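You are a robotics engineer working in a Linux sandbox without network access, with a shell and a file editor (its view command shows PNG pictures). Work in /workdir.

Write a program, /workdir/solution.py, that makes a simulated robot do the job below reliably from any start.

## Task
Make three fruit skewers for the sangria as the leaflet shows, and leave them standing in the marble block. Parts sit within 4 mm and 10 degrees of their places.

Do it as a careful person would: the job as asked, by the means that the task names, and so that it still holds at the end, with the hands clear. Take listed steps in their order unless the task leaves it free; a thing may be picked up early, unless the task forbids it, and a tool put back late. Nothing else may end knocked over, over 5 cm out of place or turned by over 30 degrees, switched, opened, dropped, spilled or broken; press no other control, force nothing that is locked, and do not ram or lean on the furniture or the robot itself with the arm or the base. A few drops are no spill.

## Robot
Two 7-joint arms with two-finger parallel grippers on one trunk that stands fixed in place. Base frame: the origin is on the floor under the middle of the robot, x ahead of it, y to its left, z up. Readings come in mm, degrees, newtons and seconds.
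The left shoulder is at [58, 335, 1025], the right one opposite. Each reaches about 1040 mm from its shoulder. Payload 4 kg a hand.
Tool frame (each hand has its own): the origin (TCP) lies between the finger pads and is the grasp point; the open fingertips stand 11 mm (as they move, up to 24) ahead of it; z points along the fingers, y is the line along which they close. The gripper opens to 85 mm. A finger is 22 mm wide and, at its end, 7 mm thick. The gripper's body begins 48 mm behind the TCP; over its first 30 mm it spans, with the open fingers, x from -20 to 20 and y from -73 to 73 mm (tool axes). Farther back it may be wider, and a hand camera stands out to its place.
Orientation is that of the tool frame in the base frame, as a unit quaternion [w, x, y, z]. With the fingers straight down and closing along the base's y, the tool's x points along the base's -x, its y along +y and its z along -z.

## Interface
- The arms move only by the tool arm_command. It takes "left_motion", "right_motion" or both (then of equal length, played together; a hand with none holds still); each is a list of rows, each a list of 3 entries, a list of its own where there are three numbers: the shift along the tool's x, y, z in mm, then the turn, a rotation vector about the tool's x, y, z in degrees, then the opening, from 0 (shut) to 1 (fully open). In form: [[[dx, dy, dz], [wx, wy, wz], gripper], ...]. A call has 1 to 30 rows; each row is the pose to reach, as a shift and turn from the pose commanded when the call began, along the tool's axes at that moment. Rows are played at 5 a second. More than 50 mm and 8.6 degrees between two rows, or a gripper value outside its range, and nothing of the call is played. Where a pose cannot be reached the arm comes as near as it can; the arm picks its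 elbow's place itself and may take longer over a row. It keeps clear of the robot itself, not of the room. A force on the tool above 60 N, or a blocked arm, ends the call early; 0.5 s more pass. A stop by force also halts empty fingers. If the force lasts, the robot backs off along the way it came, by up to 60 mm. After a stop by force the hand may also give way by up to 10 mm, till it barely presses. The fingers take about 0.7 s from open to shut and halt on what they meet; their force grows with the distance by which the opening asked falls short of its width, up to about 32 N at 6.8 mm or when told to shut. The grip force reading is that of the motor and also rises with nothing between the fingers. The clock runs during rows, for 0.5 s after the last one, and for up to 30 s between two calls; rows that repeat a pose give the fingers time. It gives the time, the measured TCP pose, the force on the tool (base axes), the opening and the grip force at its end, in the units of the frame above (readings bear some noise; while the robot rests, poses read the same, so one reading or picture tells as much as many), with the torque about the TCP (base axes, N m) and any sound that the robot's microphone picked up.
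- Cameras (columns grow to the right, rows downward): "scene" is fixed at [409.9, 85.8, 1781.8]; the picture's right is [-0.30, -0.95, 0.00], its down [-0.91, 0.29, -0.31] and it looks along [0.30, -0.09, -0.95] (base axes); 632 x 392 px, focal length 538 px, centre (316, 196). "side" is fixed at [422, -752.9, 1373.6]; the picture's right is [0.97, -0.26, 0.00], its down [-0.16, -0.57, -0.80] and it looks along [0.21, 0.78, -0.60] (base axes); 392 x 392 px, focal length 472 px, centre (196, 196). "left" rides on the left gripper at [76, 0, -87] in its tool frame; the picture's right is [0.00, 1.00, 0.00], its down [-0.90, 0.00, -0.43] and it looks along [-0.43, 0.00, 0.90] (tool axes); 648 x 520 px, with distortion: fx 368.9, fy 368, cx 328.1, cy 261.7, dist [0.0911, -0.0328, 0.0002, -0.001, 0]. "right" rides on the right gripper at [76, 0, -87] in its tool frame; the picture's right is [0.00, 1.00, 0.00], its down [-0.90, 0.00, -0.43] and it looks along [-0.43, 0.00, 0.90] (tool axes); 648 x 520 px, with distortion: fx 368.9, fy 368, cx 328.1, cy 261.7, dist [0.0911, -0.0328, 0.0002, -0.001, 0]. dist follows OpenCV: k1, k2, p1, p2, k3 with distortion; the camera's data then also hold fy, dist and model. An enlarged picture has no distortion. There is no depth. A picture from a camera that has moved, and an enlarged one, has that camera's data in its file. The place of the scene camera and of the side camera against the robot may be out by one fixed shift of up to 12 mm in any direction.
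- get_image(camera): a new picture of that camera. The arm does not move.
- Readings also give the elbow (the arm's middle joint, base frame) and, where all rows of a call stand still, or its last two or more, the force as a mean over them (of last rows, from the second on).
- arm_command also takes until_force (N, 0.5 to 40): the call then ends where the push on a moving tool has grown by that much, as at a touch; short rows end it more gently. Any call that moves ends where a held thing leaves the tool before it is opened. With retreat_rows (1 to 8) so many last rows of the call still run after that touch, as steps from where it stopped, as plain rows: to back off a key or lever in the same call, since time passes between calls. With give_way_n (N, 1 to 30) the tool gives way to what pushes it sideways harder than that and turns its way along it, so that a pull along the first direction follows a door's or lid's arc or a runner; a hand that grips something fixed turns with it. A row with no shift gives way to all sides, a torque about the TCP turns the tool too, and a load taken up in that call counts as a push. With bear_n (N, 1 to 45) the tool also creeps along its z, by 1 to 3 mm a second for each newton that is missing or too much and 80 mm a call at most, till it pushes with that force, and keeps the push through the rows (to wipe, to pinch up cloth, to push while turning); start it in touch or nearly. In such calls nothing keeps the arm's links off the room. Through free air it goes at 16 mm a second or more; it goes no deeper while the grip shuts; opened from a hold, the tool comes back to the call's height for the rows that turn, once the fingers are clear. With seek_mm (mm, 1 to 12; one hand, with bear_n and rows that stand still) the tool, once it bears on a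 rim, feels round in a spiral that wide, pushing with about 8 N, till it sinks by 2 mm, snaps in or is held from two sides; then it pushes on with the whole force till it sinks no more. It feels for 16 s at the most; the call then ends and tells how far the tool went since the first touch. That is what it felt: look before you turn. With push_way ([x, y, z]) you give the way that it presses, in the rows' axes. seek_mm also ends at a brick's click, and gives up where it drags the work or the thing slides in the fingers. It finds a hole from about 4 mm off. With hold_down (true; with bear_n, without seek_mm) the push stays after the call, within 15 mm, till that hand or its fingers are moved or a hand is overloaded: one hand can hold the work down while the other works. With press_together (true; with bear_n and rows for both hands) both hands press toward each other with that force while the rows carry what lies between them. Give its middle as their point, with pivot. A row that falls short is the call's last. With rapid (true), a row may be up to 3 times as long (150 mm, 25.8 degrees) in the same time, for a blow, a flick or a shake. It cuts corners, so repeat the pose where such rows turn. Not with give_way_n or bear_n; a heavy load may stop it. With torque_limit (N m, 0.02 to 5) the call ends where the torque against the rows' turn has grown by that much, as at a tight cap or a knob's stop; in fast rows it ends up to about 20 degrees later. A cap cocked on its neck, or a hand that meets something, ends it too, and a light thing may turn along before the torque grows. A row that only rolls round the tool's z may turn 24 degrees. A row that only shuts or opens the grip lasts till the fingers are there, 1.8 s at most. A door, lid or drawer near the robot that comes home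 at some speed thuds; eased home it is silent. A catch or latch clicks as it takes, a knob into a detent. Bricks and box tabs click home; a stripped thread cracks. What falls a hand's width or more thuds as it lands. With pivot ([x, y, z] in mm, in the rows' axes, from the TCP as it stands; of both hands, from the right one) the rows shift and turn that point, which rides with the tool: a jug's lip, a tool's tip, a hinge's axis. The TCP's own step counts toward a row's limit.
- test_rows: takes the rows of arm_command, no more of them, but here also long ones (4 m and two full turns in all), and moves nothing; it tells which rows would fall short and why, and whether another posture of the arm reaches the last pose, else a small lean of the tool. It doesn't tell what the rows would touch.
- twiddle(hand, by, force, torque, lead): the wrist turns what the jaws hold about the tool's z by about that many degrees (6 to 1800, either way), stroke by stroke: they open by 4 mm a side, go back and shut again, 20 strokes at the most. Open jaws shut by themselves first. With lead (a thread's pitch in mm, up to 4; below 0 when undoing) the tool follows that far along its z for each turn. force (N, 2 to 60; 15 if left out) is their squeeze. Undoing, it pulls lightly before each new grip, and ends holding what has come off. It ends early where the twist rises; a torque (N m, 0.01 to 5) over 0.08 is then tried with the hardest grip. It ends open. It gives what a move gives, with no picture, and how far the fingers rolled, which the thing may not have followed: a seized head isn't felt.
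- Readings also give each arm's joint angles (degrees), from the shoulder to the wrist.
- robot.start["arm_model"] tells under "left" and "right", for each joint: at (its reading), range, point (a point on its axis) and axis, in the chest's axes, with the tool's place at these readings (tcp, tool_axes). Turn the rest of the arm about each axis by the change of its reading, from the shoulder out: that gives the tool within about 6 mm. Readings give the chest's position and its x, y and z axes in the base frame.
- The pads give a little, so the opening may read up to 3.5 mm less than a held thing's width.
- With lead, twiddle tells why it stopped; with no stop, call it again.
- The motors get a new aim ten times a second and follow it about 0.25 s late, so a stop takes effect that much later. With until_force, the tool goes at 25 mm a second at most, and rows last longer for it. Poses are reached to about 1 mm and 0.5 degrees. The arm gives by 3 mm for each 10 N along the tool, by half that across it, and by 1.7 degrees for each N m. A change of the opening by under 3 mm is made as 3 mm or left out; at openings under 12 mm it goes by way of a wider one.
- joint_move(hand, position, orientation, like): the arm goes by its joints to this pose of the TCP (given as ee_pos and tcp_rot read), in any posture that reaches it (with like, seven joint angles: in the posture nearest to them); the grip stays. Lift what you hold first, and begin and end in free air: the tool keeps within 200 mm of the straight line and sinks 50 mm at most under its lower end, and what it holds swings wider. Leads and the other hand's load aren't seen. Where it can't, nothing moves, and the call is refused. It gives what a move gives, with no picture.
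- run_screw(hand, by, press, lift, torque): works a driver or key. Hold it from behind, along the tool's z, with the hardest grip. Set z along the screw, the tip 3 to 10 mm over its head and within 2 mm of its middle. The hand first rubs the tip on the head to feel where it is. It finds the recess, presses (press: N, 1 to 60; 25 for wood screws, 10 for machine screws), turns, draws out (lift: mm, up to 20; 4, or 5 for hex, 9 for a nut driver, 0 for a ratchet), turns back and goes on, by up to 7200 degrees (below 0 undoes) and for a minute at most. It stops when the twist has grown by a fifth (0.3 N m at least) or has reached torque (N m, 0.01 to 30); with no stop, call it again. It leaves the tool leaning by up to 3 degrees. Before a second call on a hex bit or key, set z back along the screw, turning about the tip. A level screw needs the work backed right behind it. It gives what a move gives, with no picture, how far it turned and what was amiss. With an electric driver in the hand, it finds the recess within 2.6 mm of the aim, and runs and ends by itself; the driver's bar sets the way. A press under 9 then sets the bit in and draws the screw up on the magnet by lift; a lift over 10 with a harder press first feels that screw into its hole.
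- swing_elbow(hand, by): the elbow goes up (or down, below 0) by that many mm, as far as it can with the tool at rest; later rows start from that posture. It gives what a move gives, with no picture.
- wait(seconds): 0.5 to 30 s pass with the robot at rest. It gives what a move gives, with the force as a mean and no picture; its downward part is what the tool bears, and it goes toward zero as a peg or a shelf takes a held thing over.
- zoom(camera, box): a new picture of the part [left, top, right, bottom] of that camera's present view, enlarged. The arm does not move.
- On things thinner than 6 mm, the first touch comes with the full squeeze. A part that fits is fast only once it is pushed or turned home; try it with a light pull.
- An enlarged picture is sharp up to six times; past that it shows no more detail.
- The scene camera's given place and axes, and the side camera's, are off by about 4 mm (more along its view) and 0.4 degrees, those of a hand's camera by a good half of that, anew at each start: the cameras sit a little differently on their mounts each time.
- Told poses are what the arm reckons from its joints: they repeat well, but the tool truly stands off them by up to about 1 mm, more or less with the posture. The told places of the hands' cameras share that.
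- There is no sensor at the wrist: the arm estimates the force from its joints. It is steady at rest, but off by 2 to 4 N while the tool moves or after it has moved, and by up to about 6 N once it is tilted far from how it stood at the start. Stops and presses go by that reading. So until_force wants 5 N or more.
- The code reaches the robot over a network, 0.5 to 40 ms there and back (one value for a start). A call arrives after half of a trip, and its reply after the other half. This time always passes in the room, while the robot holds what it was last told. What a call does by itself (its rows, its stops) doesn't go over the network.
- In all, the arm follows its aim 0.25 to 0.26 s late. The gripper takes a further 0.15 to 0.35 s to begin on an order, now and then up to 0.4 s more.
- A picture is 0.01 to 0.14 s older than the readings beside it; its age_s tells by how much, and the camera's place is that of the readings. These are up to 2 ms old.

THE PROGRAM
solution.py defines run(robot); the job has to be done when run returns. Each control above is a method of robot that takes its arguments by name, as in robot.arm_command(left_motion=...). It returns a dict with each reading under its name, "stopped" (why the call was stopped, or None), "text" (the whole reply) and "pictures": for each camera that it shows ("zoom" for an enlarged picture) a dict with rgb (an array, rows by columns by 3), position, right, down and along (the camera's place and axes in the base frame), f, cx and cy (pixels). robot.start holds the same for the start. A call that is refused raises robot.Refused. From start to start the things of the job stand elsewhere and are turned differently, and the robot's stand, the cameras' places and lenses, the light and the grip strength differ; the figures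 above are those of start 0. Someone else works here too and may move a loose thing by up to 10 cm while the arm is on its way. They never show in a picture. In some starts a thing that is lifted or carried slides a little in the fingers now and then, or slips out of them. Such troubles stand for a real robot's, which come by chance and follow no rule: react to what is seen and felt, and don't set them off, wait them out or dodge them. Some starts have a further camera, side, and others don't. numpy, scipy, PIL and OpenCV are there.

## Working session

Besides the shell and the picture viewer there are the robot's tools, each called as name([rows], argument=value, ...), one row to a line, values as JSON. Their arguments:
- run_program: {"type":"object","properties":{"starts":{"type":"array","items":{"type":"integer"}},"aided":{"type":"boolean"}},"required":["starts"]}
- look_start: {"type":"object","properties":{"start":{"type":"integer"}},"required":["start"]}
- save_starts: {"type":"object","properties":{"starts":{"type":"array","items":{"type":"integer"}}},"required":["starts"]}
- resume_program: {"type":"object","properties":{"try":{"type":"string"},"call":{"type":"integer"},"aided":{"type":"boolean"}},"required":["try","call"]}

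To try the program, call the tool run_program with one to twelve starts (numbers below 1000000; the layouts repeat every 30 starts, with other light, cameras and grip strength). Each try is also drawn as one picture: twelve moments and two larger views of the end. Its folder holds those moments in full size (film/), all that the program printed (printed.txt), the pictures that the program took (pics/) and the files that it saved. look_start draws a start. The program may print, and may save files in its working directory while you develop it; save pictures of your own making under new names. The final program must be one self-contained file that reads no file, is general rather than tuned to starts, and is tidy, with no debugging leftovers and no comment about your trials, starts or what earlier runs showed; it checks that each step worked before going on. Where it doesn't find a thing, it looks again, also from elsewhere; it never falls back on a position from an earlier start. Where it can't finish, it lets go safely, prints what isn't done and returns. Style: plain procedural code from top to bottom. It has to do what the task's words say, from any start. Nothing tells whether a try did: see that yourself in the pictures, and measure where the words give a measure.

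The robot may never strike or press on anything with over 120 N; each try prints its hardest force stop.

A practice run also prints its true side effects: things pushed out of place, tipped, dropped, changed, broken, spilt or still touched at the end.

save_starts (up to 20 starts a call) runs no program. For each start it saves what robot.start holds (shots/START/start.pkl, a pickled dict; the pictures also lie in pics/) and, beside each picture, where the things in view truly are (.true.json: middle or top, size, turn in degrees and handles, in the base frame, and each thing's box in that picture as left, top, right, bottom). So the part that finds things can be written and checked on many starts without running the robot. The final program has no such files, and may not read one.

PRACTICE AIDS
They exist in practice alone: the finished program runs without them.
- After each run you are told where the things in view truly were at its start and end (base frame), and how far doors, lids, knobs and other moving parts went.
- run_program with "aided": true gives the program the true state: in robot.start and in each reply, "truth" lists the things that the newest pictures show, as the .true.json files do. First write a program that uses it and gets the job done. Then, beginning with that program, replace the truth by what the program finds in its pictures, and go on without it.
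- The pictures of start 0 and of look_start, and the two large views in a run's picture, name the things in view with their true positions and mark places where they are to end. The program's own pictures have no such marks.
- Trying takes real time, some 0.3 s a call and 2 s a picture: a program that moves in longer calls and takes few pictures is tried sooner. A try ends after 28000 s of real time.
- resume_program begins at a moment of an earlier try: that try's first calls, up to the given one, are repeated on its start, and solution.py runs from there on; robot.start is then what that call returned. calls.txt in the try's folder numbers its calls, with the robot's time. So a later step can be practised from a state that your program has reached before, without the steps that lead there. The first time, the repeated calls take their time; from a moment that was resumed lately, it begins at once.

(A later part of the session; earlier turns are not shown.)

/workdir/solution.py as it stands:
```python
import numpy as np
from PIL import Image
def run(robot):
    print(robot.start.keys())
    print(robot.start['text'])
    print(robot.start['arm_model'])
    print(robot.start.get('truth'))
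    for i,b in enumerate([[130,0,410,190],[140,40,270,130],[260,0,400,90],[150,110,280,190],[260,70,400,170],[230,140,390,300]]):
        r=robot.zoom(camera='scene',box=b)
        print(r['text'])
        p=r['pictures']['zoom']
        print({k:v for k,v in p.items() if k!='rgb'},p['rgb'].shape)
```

View /workdir/w/m0.png

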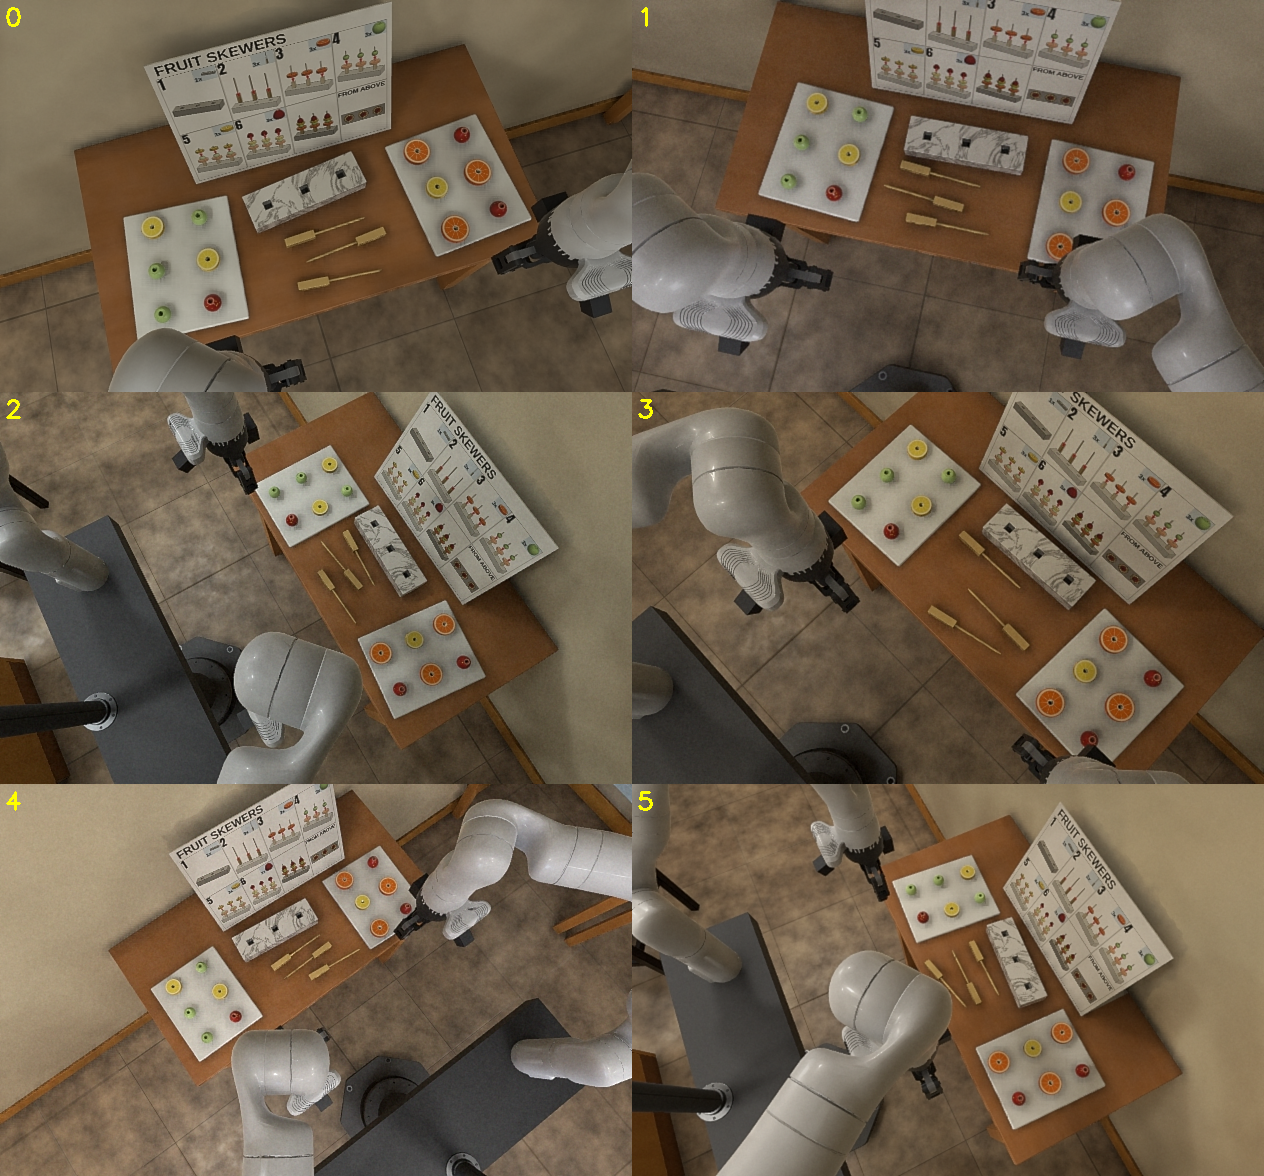

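View /workdir/w/m6.png

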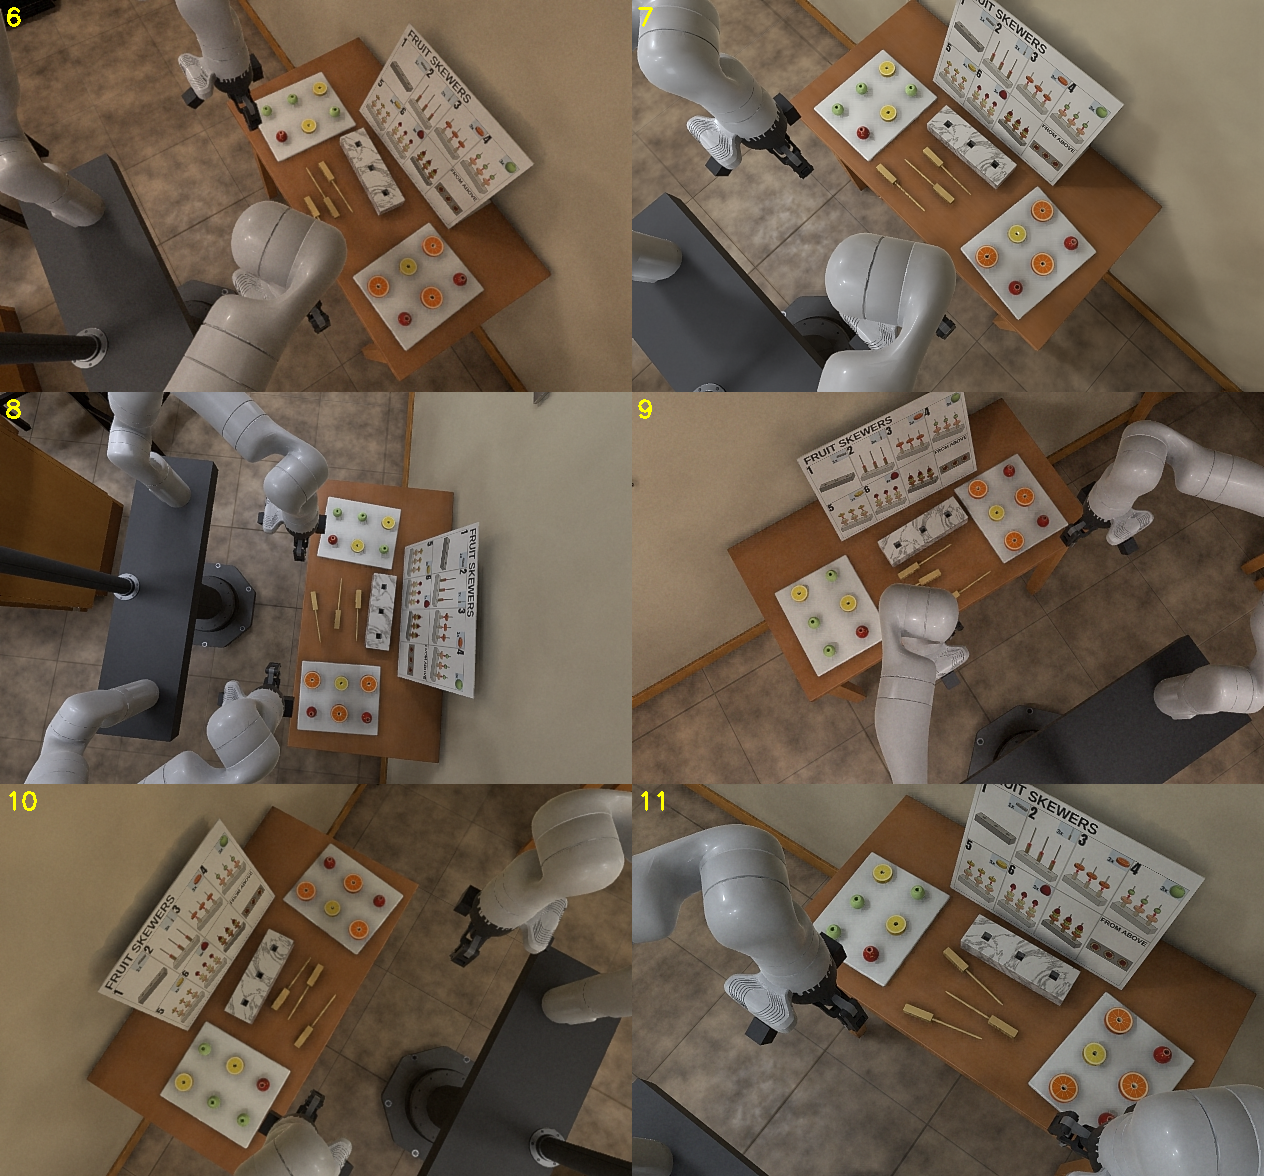

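View /workdir/w/m12.png

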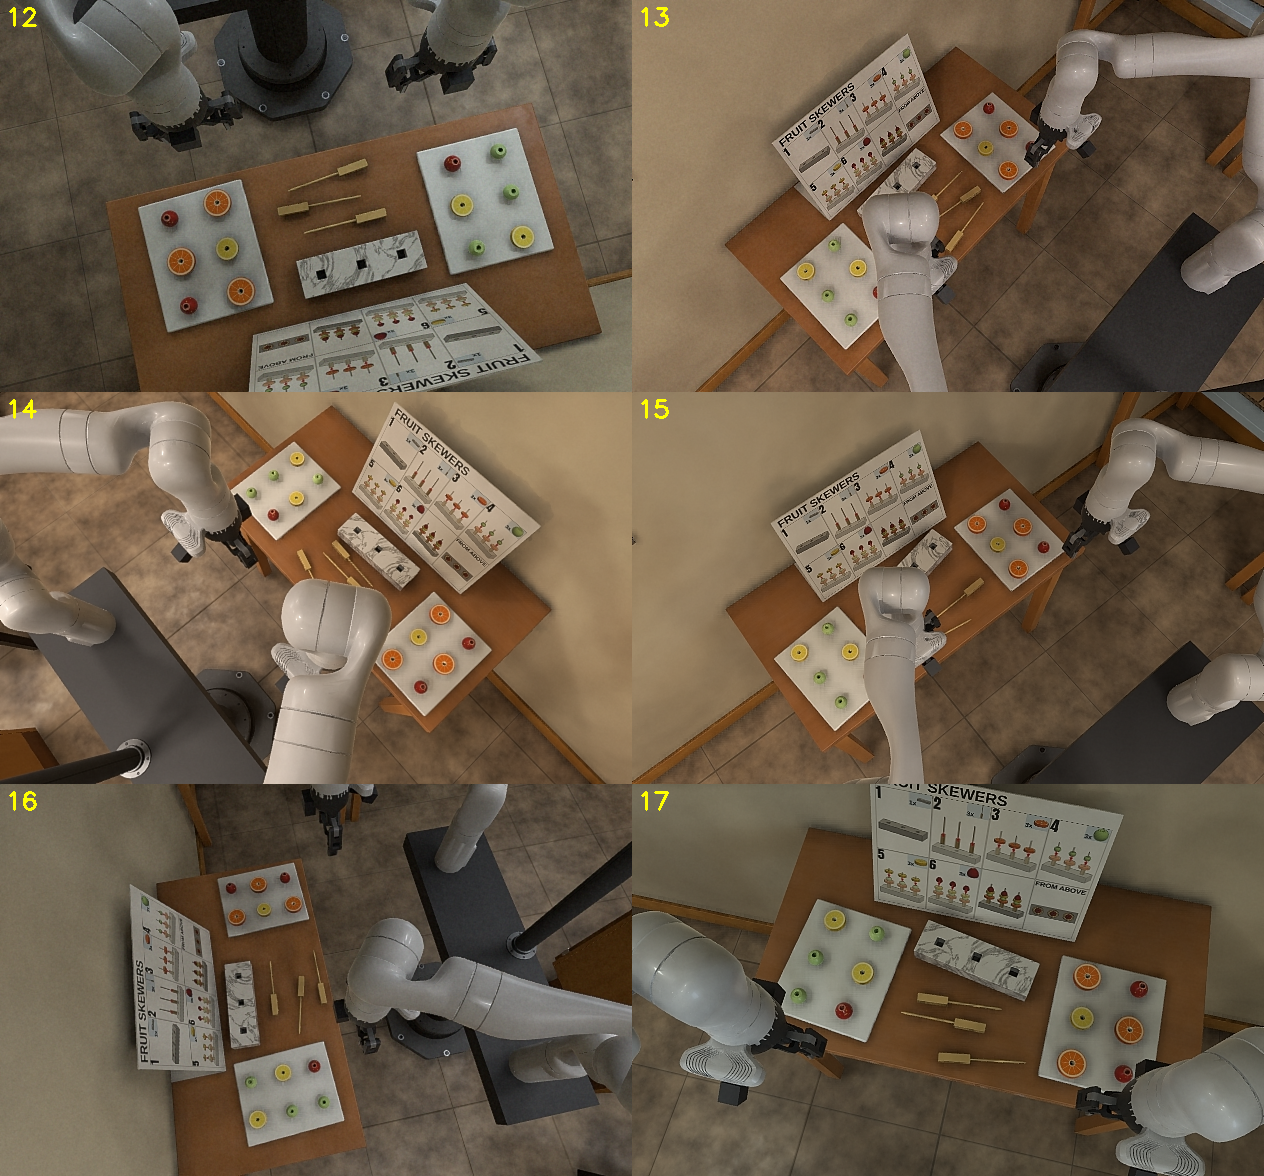

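```bash
cd /workdir; cat > w/lib0.py <<'E'
import numpy as np, pickle, time
from scipy.spatial.transform import Rotation as Rot
S={}
def ori(yaw,tilt):
    a,t=np.radians([yaw,tilt])
    z=np.array([np.sin(t)*np.cos(a),np.sin(t)*np.sin(a),-np.cos(t)])
    x=np.array([np.cos(t)*np.cos(a),np.cos(t)*np.sin(a),np.sin(t)])
    return np.column_stack([x,np.cross(z,x),z])
def meas(r,h):
    q=r[h+'_tcp_rot']
    return np.array(r[h+'_ee_pos'],float),Rot.from_quat([q[1],q[2],q[3],q[0]]).as_matrix()
def init(robot):
    S['robot']=robot; S['last']=robot.start; S['log']=[]
    for h,y in (('left',-180),('right',180)):
        p,R=meas(robot.start,h)
        yaw=np.degrees(np.arctan2(-R[0,1]*-1,-R[1,1]))
        if abs(yaw)>170: yaw=y
        tilt=np.degrees(np.arctan2(R[2,0],-R[2,2]))
        S[h]=dict(p=p,R=R,yaw=yaw,tilt=tilt,g=robot.start[h+'_opening']/85.2 if robot.start[h+'_opening']<84 else 1.0)
def go(h,p=None,yaw=None,tilt=None,g=None,step=45,hold=0,**kw):
    s=S[h]
    p=s['p'] if p is None else np.array(p,float)
    yaw=s['yaw'] if yaw is None else yaw
    tilt=s['tilt'] if tilt is None else tilt
    g=s['g'] if g is None else g
    n=int(max(1,np.ceil(np.linalg.norm(p-s['p'])/step),np.ceil(np.hypot(yaw-s['yaw'],tilt-s['tilt'])/8)))
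    pts=[(s['p']+(p-s['p'])*k/n,ori(s['yaw']+(yaw-s['yaw'])*k/n,s['tilt']+(tilt-s['tilt'])*k/n)) for k in range(1,n+1)]
    pts+=[pts[-1]]*hold
    for i in range(0,len(pts),30):
        ch=pts[i:i+30]
        rows=[[list(s['R'].T@(q-s['p'])),list(Rot.from_matrix(s['R'].T@R).as_rotvec(degrees=True)),g] for q,R in ch]
        r=S['robot'].arm_command(**{h+'_motion':rows},**kw)
        s['p'],s['R']=ch[-1]
        S['last']=r
        if r['stopped']: break
    s['yaw'],s['tilt'],s['g']=yaw,tilt,g
    mp,mR=meas(r,h)
    print(h,'t',r['time'],'to',np.round(p,1),yaw,tilt,'err',np.round(mp-p,2),np.round(Rot.from_matrix(mR@ori(yaw,tilt).T).as_rotvec(degrees=True),2),'q',r[h+'_joint angles'],'el',r[h+'_elbow'],'F',r[h+'_ft_force'],'op',r[h+'_opening'],r[h+'_finger_force'],r['stopped'],list(r['pictures']))
    if r['stopped']:
        print(r['text']); s['p'],s['R']=mp,mR
    return r
def shot(cam,box=None,tag=''):
    r=S['robot'].get_image(camera=cam) if box is None else S['robot'].zoom(camera=cam,box=box)
    p=r['pictures'][cam if box is None else 'zoom']
    S['log'].append(dict(cam=cam,tag=tag,pic=p,truth=r.get('truth'),last={k:v for k,v in S['last'].items() if k!='pictures'}))
    return p
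def proj(p,X):
    d=np.array(X,float)-p['position']
    return np.array([p['cx']+p['f']*(d@p['right'])/(d@p['along']),p['cy']+p['f']*(d@p['down'])/(d@p['along'])])
def zat(cam,p,X,half,tag=''):
    u,v=proj(p,X)
    return shot(cam,[int(u-half),int(v-half*0.8),int(u+half),int(v+half*0.8)],tag)
def save():
    pickle.dump(S['log'],open('log.pkl','wb'))
E
cat > w/e1.py <<'E'
def run(robot):
    init(robot)
    r=go('left',[560,280,1000],0,25.5); print(r['text'])
    go('right',[560,-280,1000],0,25.5)
    shot('left');shot('right');shot('scene');shot('side')
    go('right',[700,-30,900],0,25.5)
    p=shot('right')
    zat('right',p,[756,5,778],54)
    zat('right',p,[756,5,778],160)
    go('right',[600,-30,900],0,25.5)
    p=shot('right')
    zat('right',p,[630,-41,748],180)
    go('right',[660,-250,830],0,50)
    p=shot('right');shot('side');shot('scene')
    zat('right',p,[689,-251,761],70)
    zat('right',p,[774,-240,761],70)
    zat('right',p,[781,-341,765],54)
    go('right',[598,-255,820],0,50)
    p=shot('right')
    zat('right',p,[598,-255,761],80)
    go('right',[611,-350,830],0,50)
    p=shot('right')
    zat('right',p,[611,-350,765],60)
    go('right',[500,-350,830],0,70)
    p=shot('right')
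    zat('right',p,[611,-350,765],54)
    go('right',[500,-300,1000],0,50)
    go('left',[604,325,830],0,50)
    p=shot('left')
    zat('left',p,[604,325,765],60)
    go('left',[500,325,830],0,70)
    p=shot('left')
    zat('left',p,[604,325,765],54)
    go('left',[600,100,950],0,50)
    go('left',[740,0,950],0,50)
    shot('side');shot('left')
    go('left',[740,0,840],0,70)
    shot('side');shot('left');shot('scene')
    save()
E
cat w/lib0.py w/e1.py > solution.py; python3 - <<'E'
import pickle
for s in range(20):
    d=pickle.load(open(f'/workdir/shots/{s}/start.pkl','rb'))
    print(s,d['left_joint angles'],d['right_joint angles'])
E
```

```text
0 [-18.6, 22.4, -61.5, 85.6, 19.7, 83.6, 136.7] [-32.7, 32.8, -70.7, 87.4, 31.2, 81.8, 140.5]
1 [4.4, 14.9, -26.2, 82.3, 6.1, 84.2, 149.3] [-19.7, 31.6, -55.6, 85.8, 26.4, 76.5, 142.1]
2 [-7.9, 23.5, -33.8, 80.5, 13.0, 79.8, 154.0] [-31.4, 21.0, -72.6, 86.0, 20.1, 87.6, 139.1]
3 [5.7, 17.7, -29.0, 82.2, 8.5, 82.3, 145.4] [-38.6, 37.1, -81.3, 88.9, 36.7, 85.6, 136.1]
4 [-5.4, 17.6, -40.0, 88.2, 11.4, 78.4, 144.6] [-16.6, 29.6, -51.5, 82.5, 23.1, 79.0, 144.4]
5 [-25.3, 38.0, -70.8, 84.7, 35.8, 82.6, 133.8] [-9.6, 17.1, -45.2, 83.3, 12.0, 84.6, 144.5]
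6 [-6.6, 26.6, -37.4, 78.5, 16.0, 80.2, 149.4] [-15.5, 16.3, -49.1, 88.2, 12.4, 81.1, 145.7]
7 [-3.2, 19.7, -41.6, 83.4, 13.0, 81.9, 141.4] [-13.9, 15.5, -47.2, 86.1, 11.5, 83.2, 146.6]
8 [-3.0, 32.3, -40.2, 78.1, 20.7, 77.1, 142.6] [-25.0, 33.2, -65.0, 83.9, 30.2, 81.8, 139.4]
9 [-3.1, 19.9, -43.4, 79.0, 13.6, 86.2, 140.7] [-37.0, 33.4, -77.9, 84.4, 32.5, 88.1, 140.2]
10 [-5.4, 22.1, -27.6, 83.4, 10.3, 77.0, 157.2] [-35.9, 19.7, -74.5, 88.0, 19.1, 86.7, 141.3]
11 [-4.4, 21.4, -44.7, 84.8, 15.1, 80.0, 139.0] [-37.6, 33.9, -78.7, 85.1, 33.2, 87.7, 139.6]
12 [-3.9, 30.3, -39.5, 76.8, 19.0, 79.6, 144.9] [-13.1, 31.9, -51.1, 80.8, 24.8, 79.0, 141.6]
13 [-23.5, 34.2, -67.6, 79.2, 31.4, 86.9, 138.0] [-15.2, 31.0, -49.9, 85.3, 24.2, 74.8, 143.1]
14 [1.7, 20.5, -36.9, 83.8, 12.2, 79.8, 141.0] [-4.1, 18.6, -42.0, 80.9, 12.4, 85.2, 142.6]
15 [-4.8, 32.4, -44.8, 74.0, 22.3, 82.2, 141.6] [-40.5, 34.1, -81.2, 86.3, 33.7, 88.2, 139.9]
16 [-9.4, 31.5, -48.1, 76.9, 23.2, 81.6, 142.2] [-28.1, 31.2, -68.4, 79.4, 28.8, 88.2, 141.9]
17 [-7.9, 20.2, -25.4, 90.1, 9.0, 71.7, 161.1] [-25.2, 33.7, -61.9, 89.5, 30.4, 75.4, 139.4]
18 [8.3, 16.9, -23.6, 86.6, 6.9, 77.9, 147.5] [-11.0, 17.3, -45.5, 88.8, 12.5, 79.1, 144.5]
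19 [-12.2, 27.4, -40.4, 88.0, 18.5, 71.3, 149.1] [-27.9, 29.9, -64.1, 83.6, 26.9, 83.1, 143.7]
```

run_program(starts=[0], aided=true)

```text
start 0: the program ran to its end; ended at 35 s after 44 calls; force stops 0; side effects: skewer block is still touched; picture: runs/003_start0/film.png
truly, at the start (base frame, mm): marble block middle [756.0, 5.0, 759.0], turned -83.0 degrees; bamboo skewer middle [573.0, -12.0, 748.0], turned 84.0 degrees; orange wheel middle [774.0, -240.0, 755.0], turned 45.0 degrees; melon ball middle [604.0, 325.0, 761.0], turned 151.0 degrees; lemon wheel middle [775.0, 310.0, 755.0], turned -20.0 degrees; cored strawberry middle [611.0, -350.0, 764.0], turned -105.0 degrees; bamboo skewer middle [630.0, -41.0, 748.0], turned -85.0 degrees; orange wheel middle [598.0, -255.0, 755.0], turned -5.0 degrees; melon ball middle [687.0, 319.0, 761.0], turned -43.0 degrees; lemon wheel middle [681.0, 221.0, 755.0], turned -86.0 degrees; cored strawberry middle [598.0, 232.0, 764.0], turned 130.0 degrees; bamboo skewer middle [672.0, -12.0, 748.0], turned 92.0 degrees; orange wheel middle [695.0, -342.0, 755.0], turned -20.0 degrees; melon ball middle [767.0, 218.0, 761.0], turned 103.0 degrees; lemon wheel middle [689.0, -251.0, 755.0], turned 83.0 degrees; cored strawberry middle [781.0, -341.0, 764.0], turned -110.0 degrees
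truly, at the end (base frame, mm): marble block middle [756.0, 5.0, 759.0], turned -83.0 degrees; bamboo skewer middle [573.0, -12.0, 748.0], turned 84.0 degrees; orange wheel middle [774.0, -240.0, 755.0], turned 45.0 degrees; melon ball middle [653.0, 288.0, 761.0], turned 151.0 degrees; lemon wheel middle [775.0, 310.0, 755.0], turned -20.0 degrees; cored strawberry middle [611.0, -350.0, 764.0], turned -105.0 degrees; bamboo skewer middle [630.0, -41.0, 748.0], turned -85.0 degrees; orange wheel middle [598.0, -255.0, 755.0], turned -5.0 degrees; melon ball middle [687.0, 319.0, 761.0], turned -43.0 degrees; lemon wheel middle [681.0, 221.0, 755.0], turned -86.0 degrees; cored strawberry middle [598.0, 232.0, 764.0], turned 130.0 degrees; bamboo skewer middle [672.0, -12.0, 748.0], turned 92.0 degrees; orange wheel middle [695.0, -342.0, 755.0], turned -20.0 degrees; melon ball middle [767.0, 218.0, 761.0], turned 103.0 degrees; lemon wheel middle [689.0, -251.0, 755.0], turned 83.0 degrees; cored strawberry middle [781.0, -341.0, 764.0], turned -110.0 degrees
5 to [ 560. -280. 1000.] 0 25.5 err [-0.1  0.5  0.4] [ 0.03 -0.15 -0.11] q [-2.4, 13.8, -12.3, 106.0, 11.7, 35.6, -17.1] el [159.1, -340.0, 1434.0] F [0.0, -2.8, 0.6] op 85.2 0.0 None []
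right t 13.4 to [700. -30. 900.] 0 25.5 err [ 0.1 -0.9  0.9] [ 0.   -0.15  0.  ] q [28.6, 46.5, -3.8, 69.0, 22.5, 44.3, -44.1] el [330.2, -189.0, 1315.0] F [-1.3, -2.2, -0.4] op 85.2 0.1 None []
right t 15.5 to [600. -30. 900.] 0 25.5 err [ 0.8 -0.3 -0.1] [ 0.   -0.15  0.  ] q [36.5, 36.5, 0.5, 89.2, 25.3, 35.9, -54.5] el [264.0, -185.1, 1363.0] F [-1.6, -2.0, 2.3] op 85.2 0.0 None []
right t 17.5 to [ 660. -250.  830.] 0 50 err [ 0.4 -0.3  0.2] [0.06 0.1  0.15] q [39.1, 48.8, 38.8, 122.3, 17.9, -35.0, -43.3] el [312.2, -134.0, 1298.9] F [-2.9, -3.3, 0.4] op 85.2 0.0 None []
right t 18.7 to [ 598. -255.  820.] 0 50 err [1.1 0.2 0.2] [0.1  0.1  0.05] q [42.2, 49.3, 40.0, 133.6, 13.1, -45.0, -40.0] el [303.3, -119.1, 1296.0] F [-2.5, -2.8, 1.1] op 85.2 0.1 None []
right t 19.9 to [ 611. -350.  830.] 0 50 err [ 0.6 -0.4 -0.3] [0.16 0.1  0.2 ] q [24.9, 47.6, 40.7, 132.8, 28.7, -51.3, -38.8] el [346.9, -203.9, 1306.0] F [-2.5, -2.9, 1.6] op 85.2 0.0 None []
right t 21.5 to [ 500. -350.  830.] 0 70 err [67.  -0.1  0.1] [-0.16 11.95  0.03] q [13.5, 51.6, 25.1, 145.0, 12.8, -74.4, -18.7] el [384.0, -259.1, 1284.0] F [-2.5, -4.0, 1.5] op 85.2 0.1 None []
right t 24.7 to [ 500. -300. 1000.] 0 50 err [101.3   0.   -4.6] [-0.22 11.83 -0.35] q [-4.2, 14.9, -11.2, 113.4, 26.3, 15.4, -29.0] el [165.8, -342.9, 1432.1] F [-2.3, -2.9, 1.4] op 85.2 0.1 None []
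left t 26.7 to [604. 325. 830.] 0 50 err [-0.6 -0.6  0.8] [ 0.   -0.05  0.  ] q [7.7, 41.1, 9.3, 133.8, 4.9, -44.8, -8.5] el [336.0, 297.9, 1341.0] F [1.9, 0.4, -0.6] op 85.2 0.0 None []
left t 28.2 to [500. 325. 830.] 0 70 err [63.4  0.   0.2] [ 0.09 12.    0.07] q [1.0, 49.5, 0.1, 145.1, -0.8, -72.6, -0.3] el [379.7, 330.0, 1298.0] F [2.5, -0.3, -2.5] op 85.2 0.1 None []
left t 31.6 to [600. 100. 950.] 0 50 err [ 87.    0.7 -23.6] [ 0.1  12.08  0.05] q [57.8, 43.7, 50.8, 93.7, -43.9, 23.4, 9.0] el [223.1, 85.2, 1325.1] F [1.1, -1.2, -1.4] op 85.2 0.0 None []
left t 33.7 to [740.   0. 950.] 0 50 err [ 83.9   0.1 -52.3] [ 0.1  12.08  0.05] q [47.9, 66.4, 56.2, 49.8, -43.0, 45.0, -11.5] el [326.0, 48.0, 1187.8] F [1.8, 0.9, -1.7] op 85.2 0.0 None []
left t 35.2 to [740.   0. 840.] 0 70 err [ 60.3  -1.  -49.5] [-0.1  12.1   0.35] q [56.2, 72.4, 43.3, 76.3, -53.9, -4.9, -1.1] el [290.1, 0.0, 1148.1] F [3.0, 0.0, -1.5] op 85.2 0.0 None []
```

```bash
cd /workdir; d=$(ls -d runs/* | tail -1); cat $d/printed.txt; ls $d $d/pics
```

```text
left t 5.2 to [ 560.  280. 1000.] 0 25.5 err [-0.1 -0.4  0.5] [-0.25  0.09  0.06] q [3.5, 13.4, -4.9, 106.0, 7.6, 35.6, -13.4] el [157.2, 329.1, 1434.1] F [1.7, -0.1, -1.4] op 85.2 0.0 None []
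time: 5.2
left_ee_pos: [559.9, 279.6, 1000.5]
left_tcp_rot: [0.002, 0.976, 0.001, 0.22]
left_ft_force: [1.7, -0.1, -1.4]
left_moment: [0.13, 0.12, 0.16]
left_opening: 85.2
left_finger_force: 0.0
left_joint angles: [3.5, 13.4, -4.9, 106.0, 7.6, 35.6, -13.4]
left_elbow: [157.2, 329.1, 1434.1]
right_ee_pos: [479.7, -256.1, 1031.3]
right_tcp_rot: [0.001, 0.0, 1.0, 0.0]
right_ft_force: [-0.4, -0.6, 0.1]
right_moment: [0.07, -0.09, 0.04]
right_opening: 85.2
right_finger_force: 0.1
right_joint angles: [-32.7, 32.8, -70.7, 87.4, 31.2, 81.9, 140.5]
right_elbow: [243.1, -459.1, 1382.0]
left joints allow a turn about the tool's z of: [240.0, -230.0]
chest position: [0.0, 0.0, 1024.7]
chest axes: [[1.0, 0.0, 0.0], [0.0, 1.0, 0.0], [0.0, 0.0, 1.0]]
right t 10.5 to [ 560. -280. 1000.] 0 25.5 err [-0.1  0.5  0.4] [ 0.03 -0.15 -0.11] q [-2.4, 13.8, -12.3, 106.0, 11.7, 35.6, -17.1] el [159.1, -340.0, 1434.0] F [0.0, -2.8, 0.6] op 85.2 0.0 None []
right t 13.4 to [700. -30. 900.] 0 25.5 err [ 0.1 -0.9  0.9] [ 0.   -0.15  0.  ] q [28.6, 46.5, -3.8, 69.0, 22.5, 44.3, -44.1] el [330.2, -189.0, 1315.0] F [-1.3, -2.2, -0.4] op 85.2 0.1 None []
right t 15.5 to [600. -30. 900.] 0 25.5 err [ 0.8 -0.3 -0.1] [ 0.   -0.15  0.  ] q [36.5, 36.5, 0.5, 89.2, 25.3, 35.9, -54.5] el [264.0, -185.1, 1363.0] F [-1.6, -2.0, 2.3] op 85.2 0.0 None []
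right t 17.5 to [ 660. -250.  830.] 0 50 err [ 0.4 -0.3  0.2] [0.06 0.1  0.15] q [39.1, 48.8, 38.8, 122.3, 17.9, -35.0, -43.3] el [312.2, -134.0, 1298.9] F [-2.9, -3.3, 0.4] op 85.2 0.0 None []
right t 18.7 to [ 598. -255.  820.] 0 50 err [1.1 0.2 0.2] [0.1  0.1  0.05] q [42.2, 49.3, 40.0, 133.6, 13.1, -45.0, -40.0] el [303.3, -119.1, 1296.0] F [-2.5, -2.8, 1.1] op 85.2 0.1 None []
right t 19.9 to [ 611. -350.  830.] 0 50 err [ 0.6 -0.4 -0.3] [0.16 0.1  0.2 ] q [24.9, 47.6, 40.7, 132.8, 28.7, -51.3, -38.8] el [346.9, -203.9, 1306.0] F [-2.5, -2.9, 1.6] op 85.2 0.0 None []
right t 21.5 to [ 500. -350.  830.] 0 70 err [67.  -0.1  0.1] [-0.16 11.95  0.03] q [13.5, 51.6, 25.1, 145.0, 12.8, -74.4, -18.7] el [384.0, -259.1, 1284.0] F [-2.5, -4.0, 1.5] op 85.2 0.1 None []
right t 24.7 to [ 500. -300. 1000.] 0 50 err [101.3   0.   -4.6] [-0.22 11.83 -0.35] q [-4.2, 14.9, -11.2, 113.4, 26.3, 15.4, -29.0] el [165.8, -342.9, 1432.1] F [-2.3, -2.9, 1.4] op 85.2 0.1 None []
left t 26.7 to [604. 325. 830.] 0 50 err [-0.6 -0.6  0.8] [ 0.   -0.05  0.  ] q [7.7, 41.1, 9.3, 133.8, 4.9, -44.8, -8.5] el [336.0, 297.9, 1341.0] F [1.9, 0.4, -0.6] op 85.2 0.0 None []
left t 28.2 to [500. 325. 830.] 0 70 err [63.4  0.   0.2] [ 0.09 12.    0.07] q [1.0, 49.5, 0.1, 145.1, -0.8, -72.6, -0.3] el [379.7, 330.0, 1298.0] F [2.5, -0.3, -2.5] op 85.2 0.1 None []
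left t 31.6 to [600. 100. 950.] 0 50 err [ 87.    0.7 -23.6] [ 0.1  12.08  0.05] q [57.8, 43.7, 50.8, 93.7, -43.9, 23.4, 9.0] el [223.1, 85.2, 1325.1] F [1.1, -1.2, -1.4] op 85.2 0.0 None []
left t 33.7 to [740.   0. 950.] 0 50 err [ 83.9   0.1 -52.3] [ 0.1  12.08  0.05] q [47.9, 66.4, 56.2, 49.8, -43.0, 45.0, -11.5] el [326.0, 48.0, 1187.8] F [1.8, 0.9, -1.7] op 85.2 0.0 None []
left t 35.2 to [740.   0. 840.] 0 70 err [ 60.3  -1.  -49.5] [-0.1  12.1   0.35] q [56.2, 72.4, 43.3, 76.3, -53.9, -4.9, -1.1] el [290.1, 0.0, 1148.1] F [3.0, 0.0, -1.5] op 85.2 0.0 None []
runs/003_start0:
calls.txt
film
film.png
log.pkl
pics
printed.txt
solution.py

runs/003_start0/pics:
000_left.json
000_left.png
000_right.json
000_right.png
000_scene.json
000_scene.png
000_side.json
000_side.png
005_left.json
005_left.png
006_right.json
006_right.png
007_scene.json
007_scene.png
008_side.json
008_side.png
010_right.json
010_right.png
011_zoom.json
011_zoom.png
012_zoom.json
012_zoom.png
014_right.json
014_right.png
015_zoom.json
015_zoom.png
018_right.json
018_right.png
019_side.json
019_side.png
020_scene.json
020_scene.png
021_zoom.json
021_zoom.png
022_zoom.json
022_zoom.png
023_zoom.json
023_zoom.png
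025_right.json
025_right.png
026_zoom.json
026_zoom.png
028_right.json
028_right.png
029_zoom.json
029_zoom.png
031_right.json
031_right.png
032_zoom.json
032_zoom.png
036_left.json
036_left.png
037_zoom.json
037_zoom.png
039_left.json
039_left.png
040_zoom.json
040_zoom.png
044_side.json
044_side.png
045_left.json
045_left.png
047_side.json
047_side.png
048_left.json
048_left.png
049_scene.json
049_scene.png
```

```bash
cd /workdir; cat > w/mo.py <<'E'
import sys,cv2,numpy as np,glob,os
def mont(files,out,cols=2,W=648,H=520):
    ims=[]
    for f in files:
        im=cv2.imread(f) if isinstance(f,str) else f
        s=min(W/im.shape[1],H/im.shape[0])
        if abs(s-1)>1e-3: im=cv2.resize(im,None,fx=s,fy=s,interpolation=cv2.INTER_AREA if s<1 else cv2.INTER_CUBIC)
        c=np.zeros((H,W,3),np.uint8); c[:min(H,im.shape[0]),:min(W,im.shape[1])]=im[:H,:W]
        if isinstance(f,str): cv2.putText(c,os.path.basename(f)[:-4],(4,16),0,0.5,(0,255,255),1)
        ims.append(c)
    while len(ims)%cols: ims.append(np.zeros_like(ims[0]))
    cv2.imwrite(out,np.vstack([np.hstack(ims[i:i+cols]) for i in range(0,len(ims),cols)]))
if __name__=='__main__':
    d=glob.glob(f'runs/{int(sys.argv[1]):03d}_*')[0]
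    cols=int(sys.argv[2]); fs=[]
    for n in sys.argv[3:]: fs+=sorted(glob.glob(f'{d}/pics/{int(n):03d}_*.png'))
    W=min(648,1700//cols)
    mont(fs,'w/o.png',cols,W,W*520//648)
E
python3 w/mo.py 3 2 5 6 10 11 12 15; cp w/o.png w/o1.png; python3 w/mo.py 3 2 18 21 22 23 25 26;cp w/o.png w/o2.png;  python3 w/mo.py 3 2 28 29 32 36 37 40;cp w/o.png w/o3.png;  python3 w/mo.py 3 2 19 8 44 47 7 20
```

```text
(no output)
```

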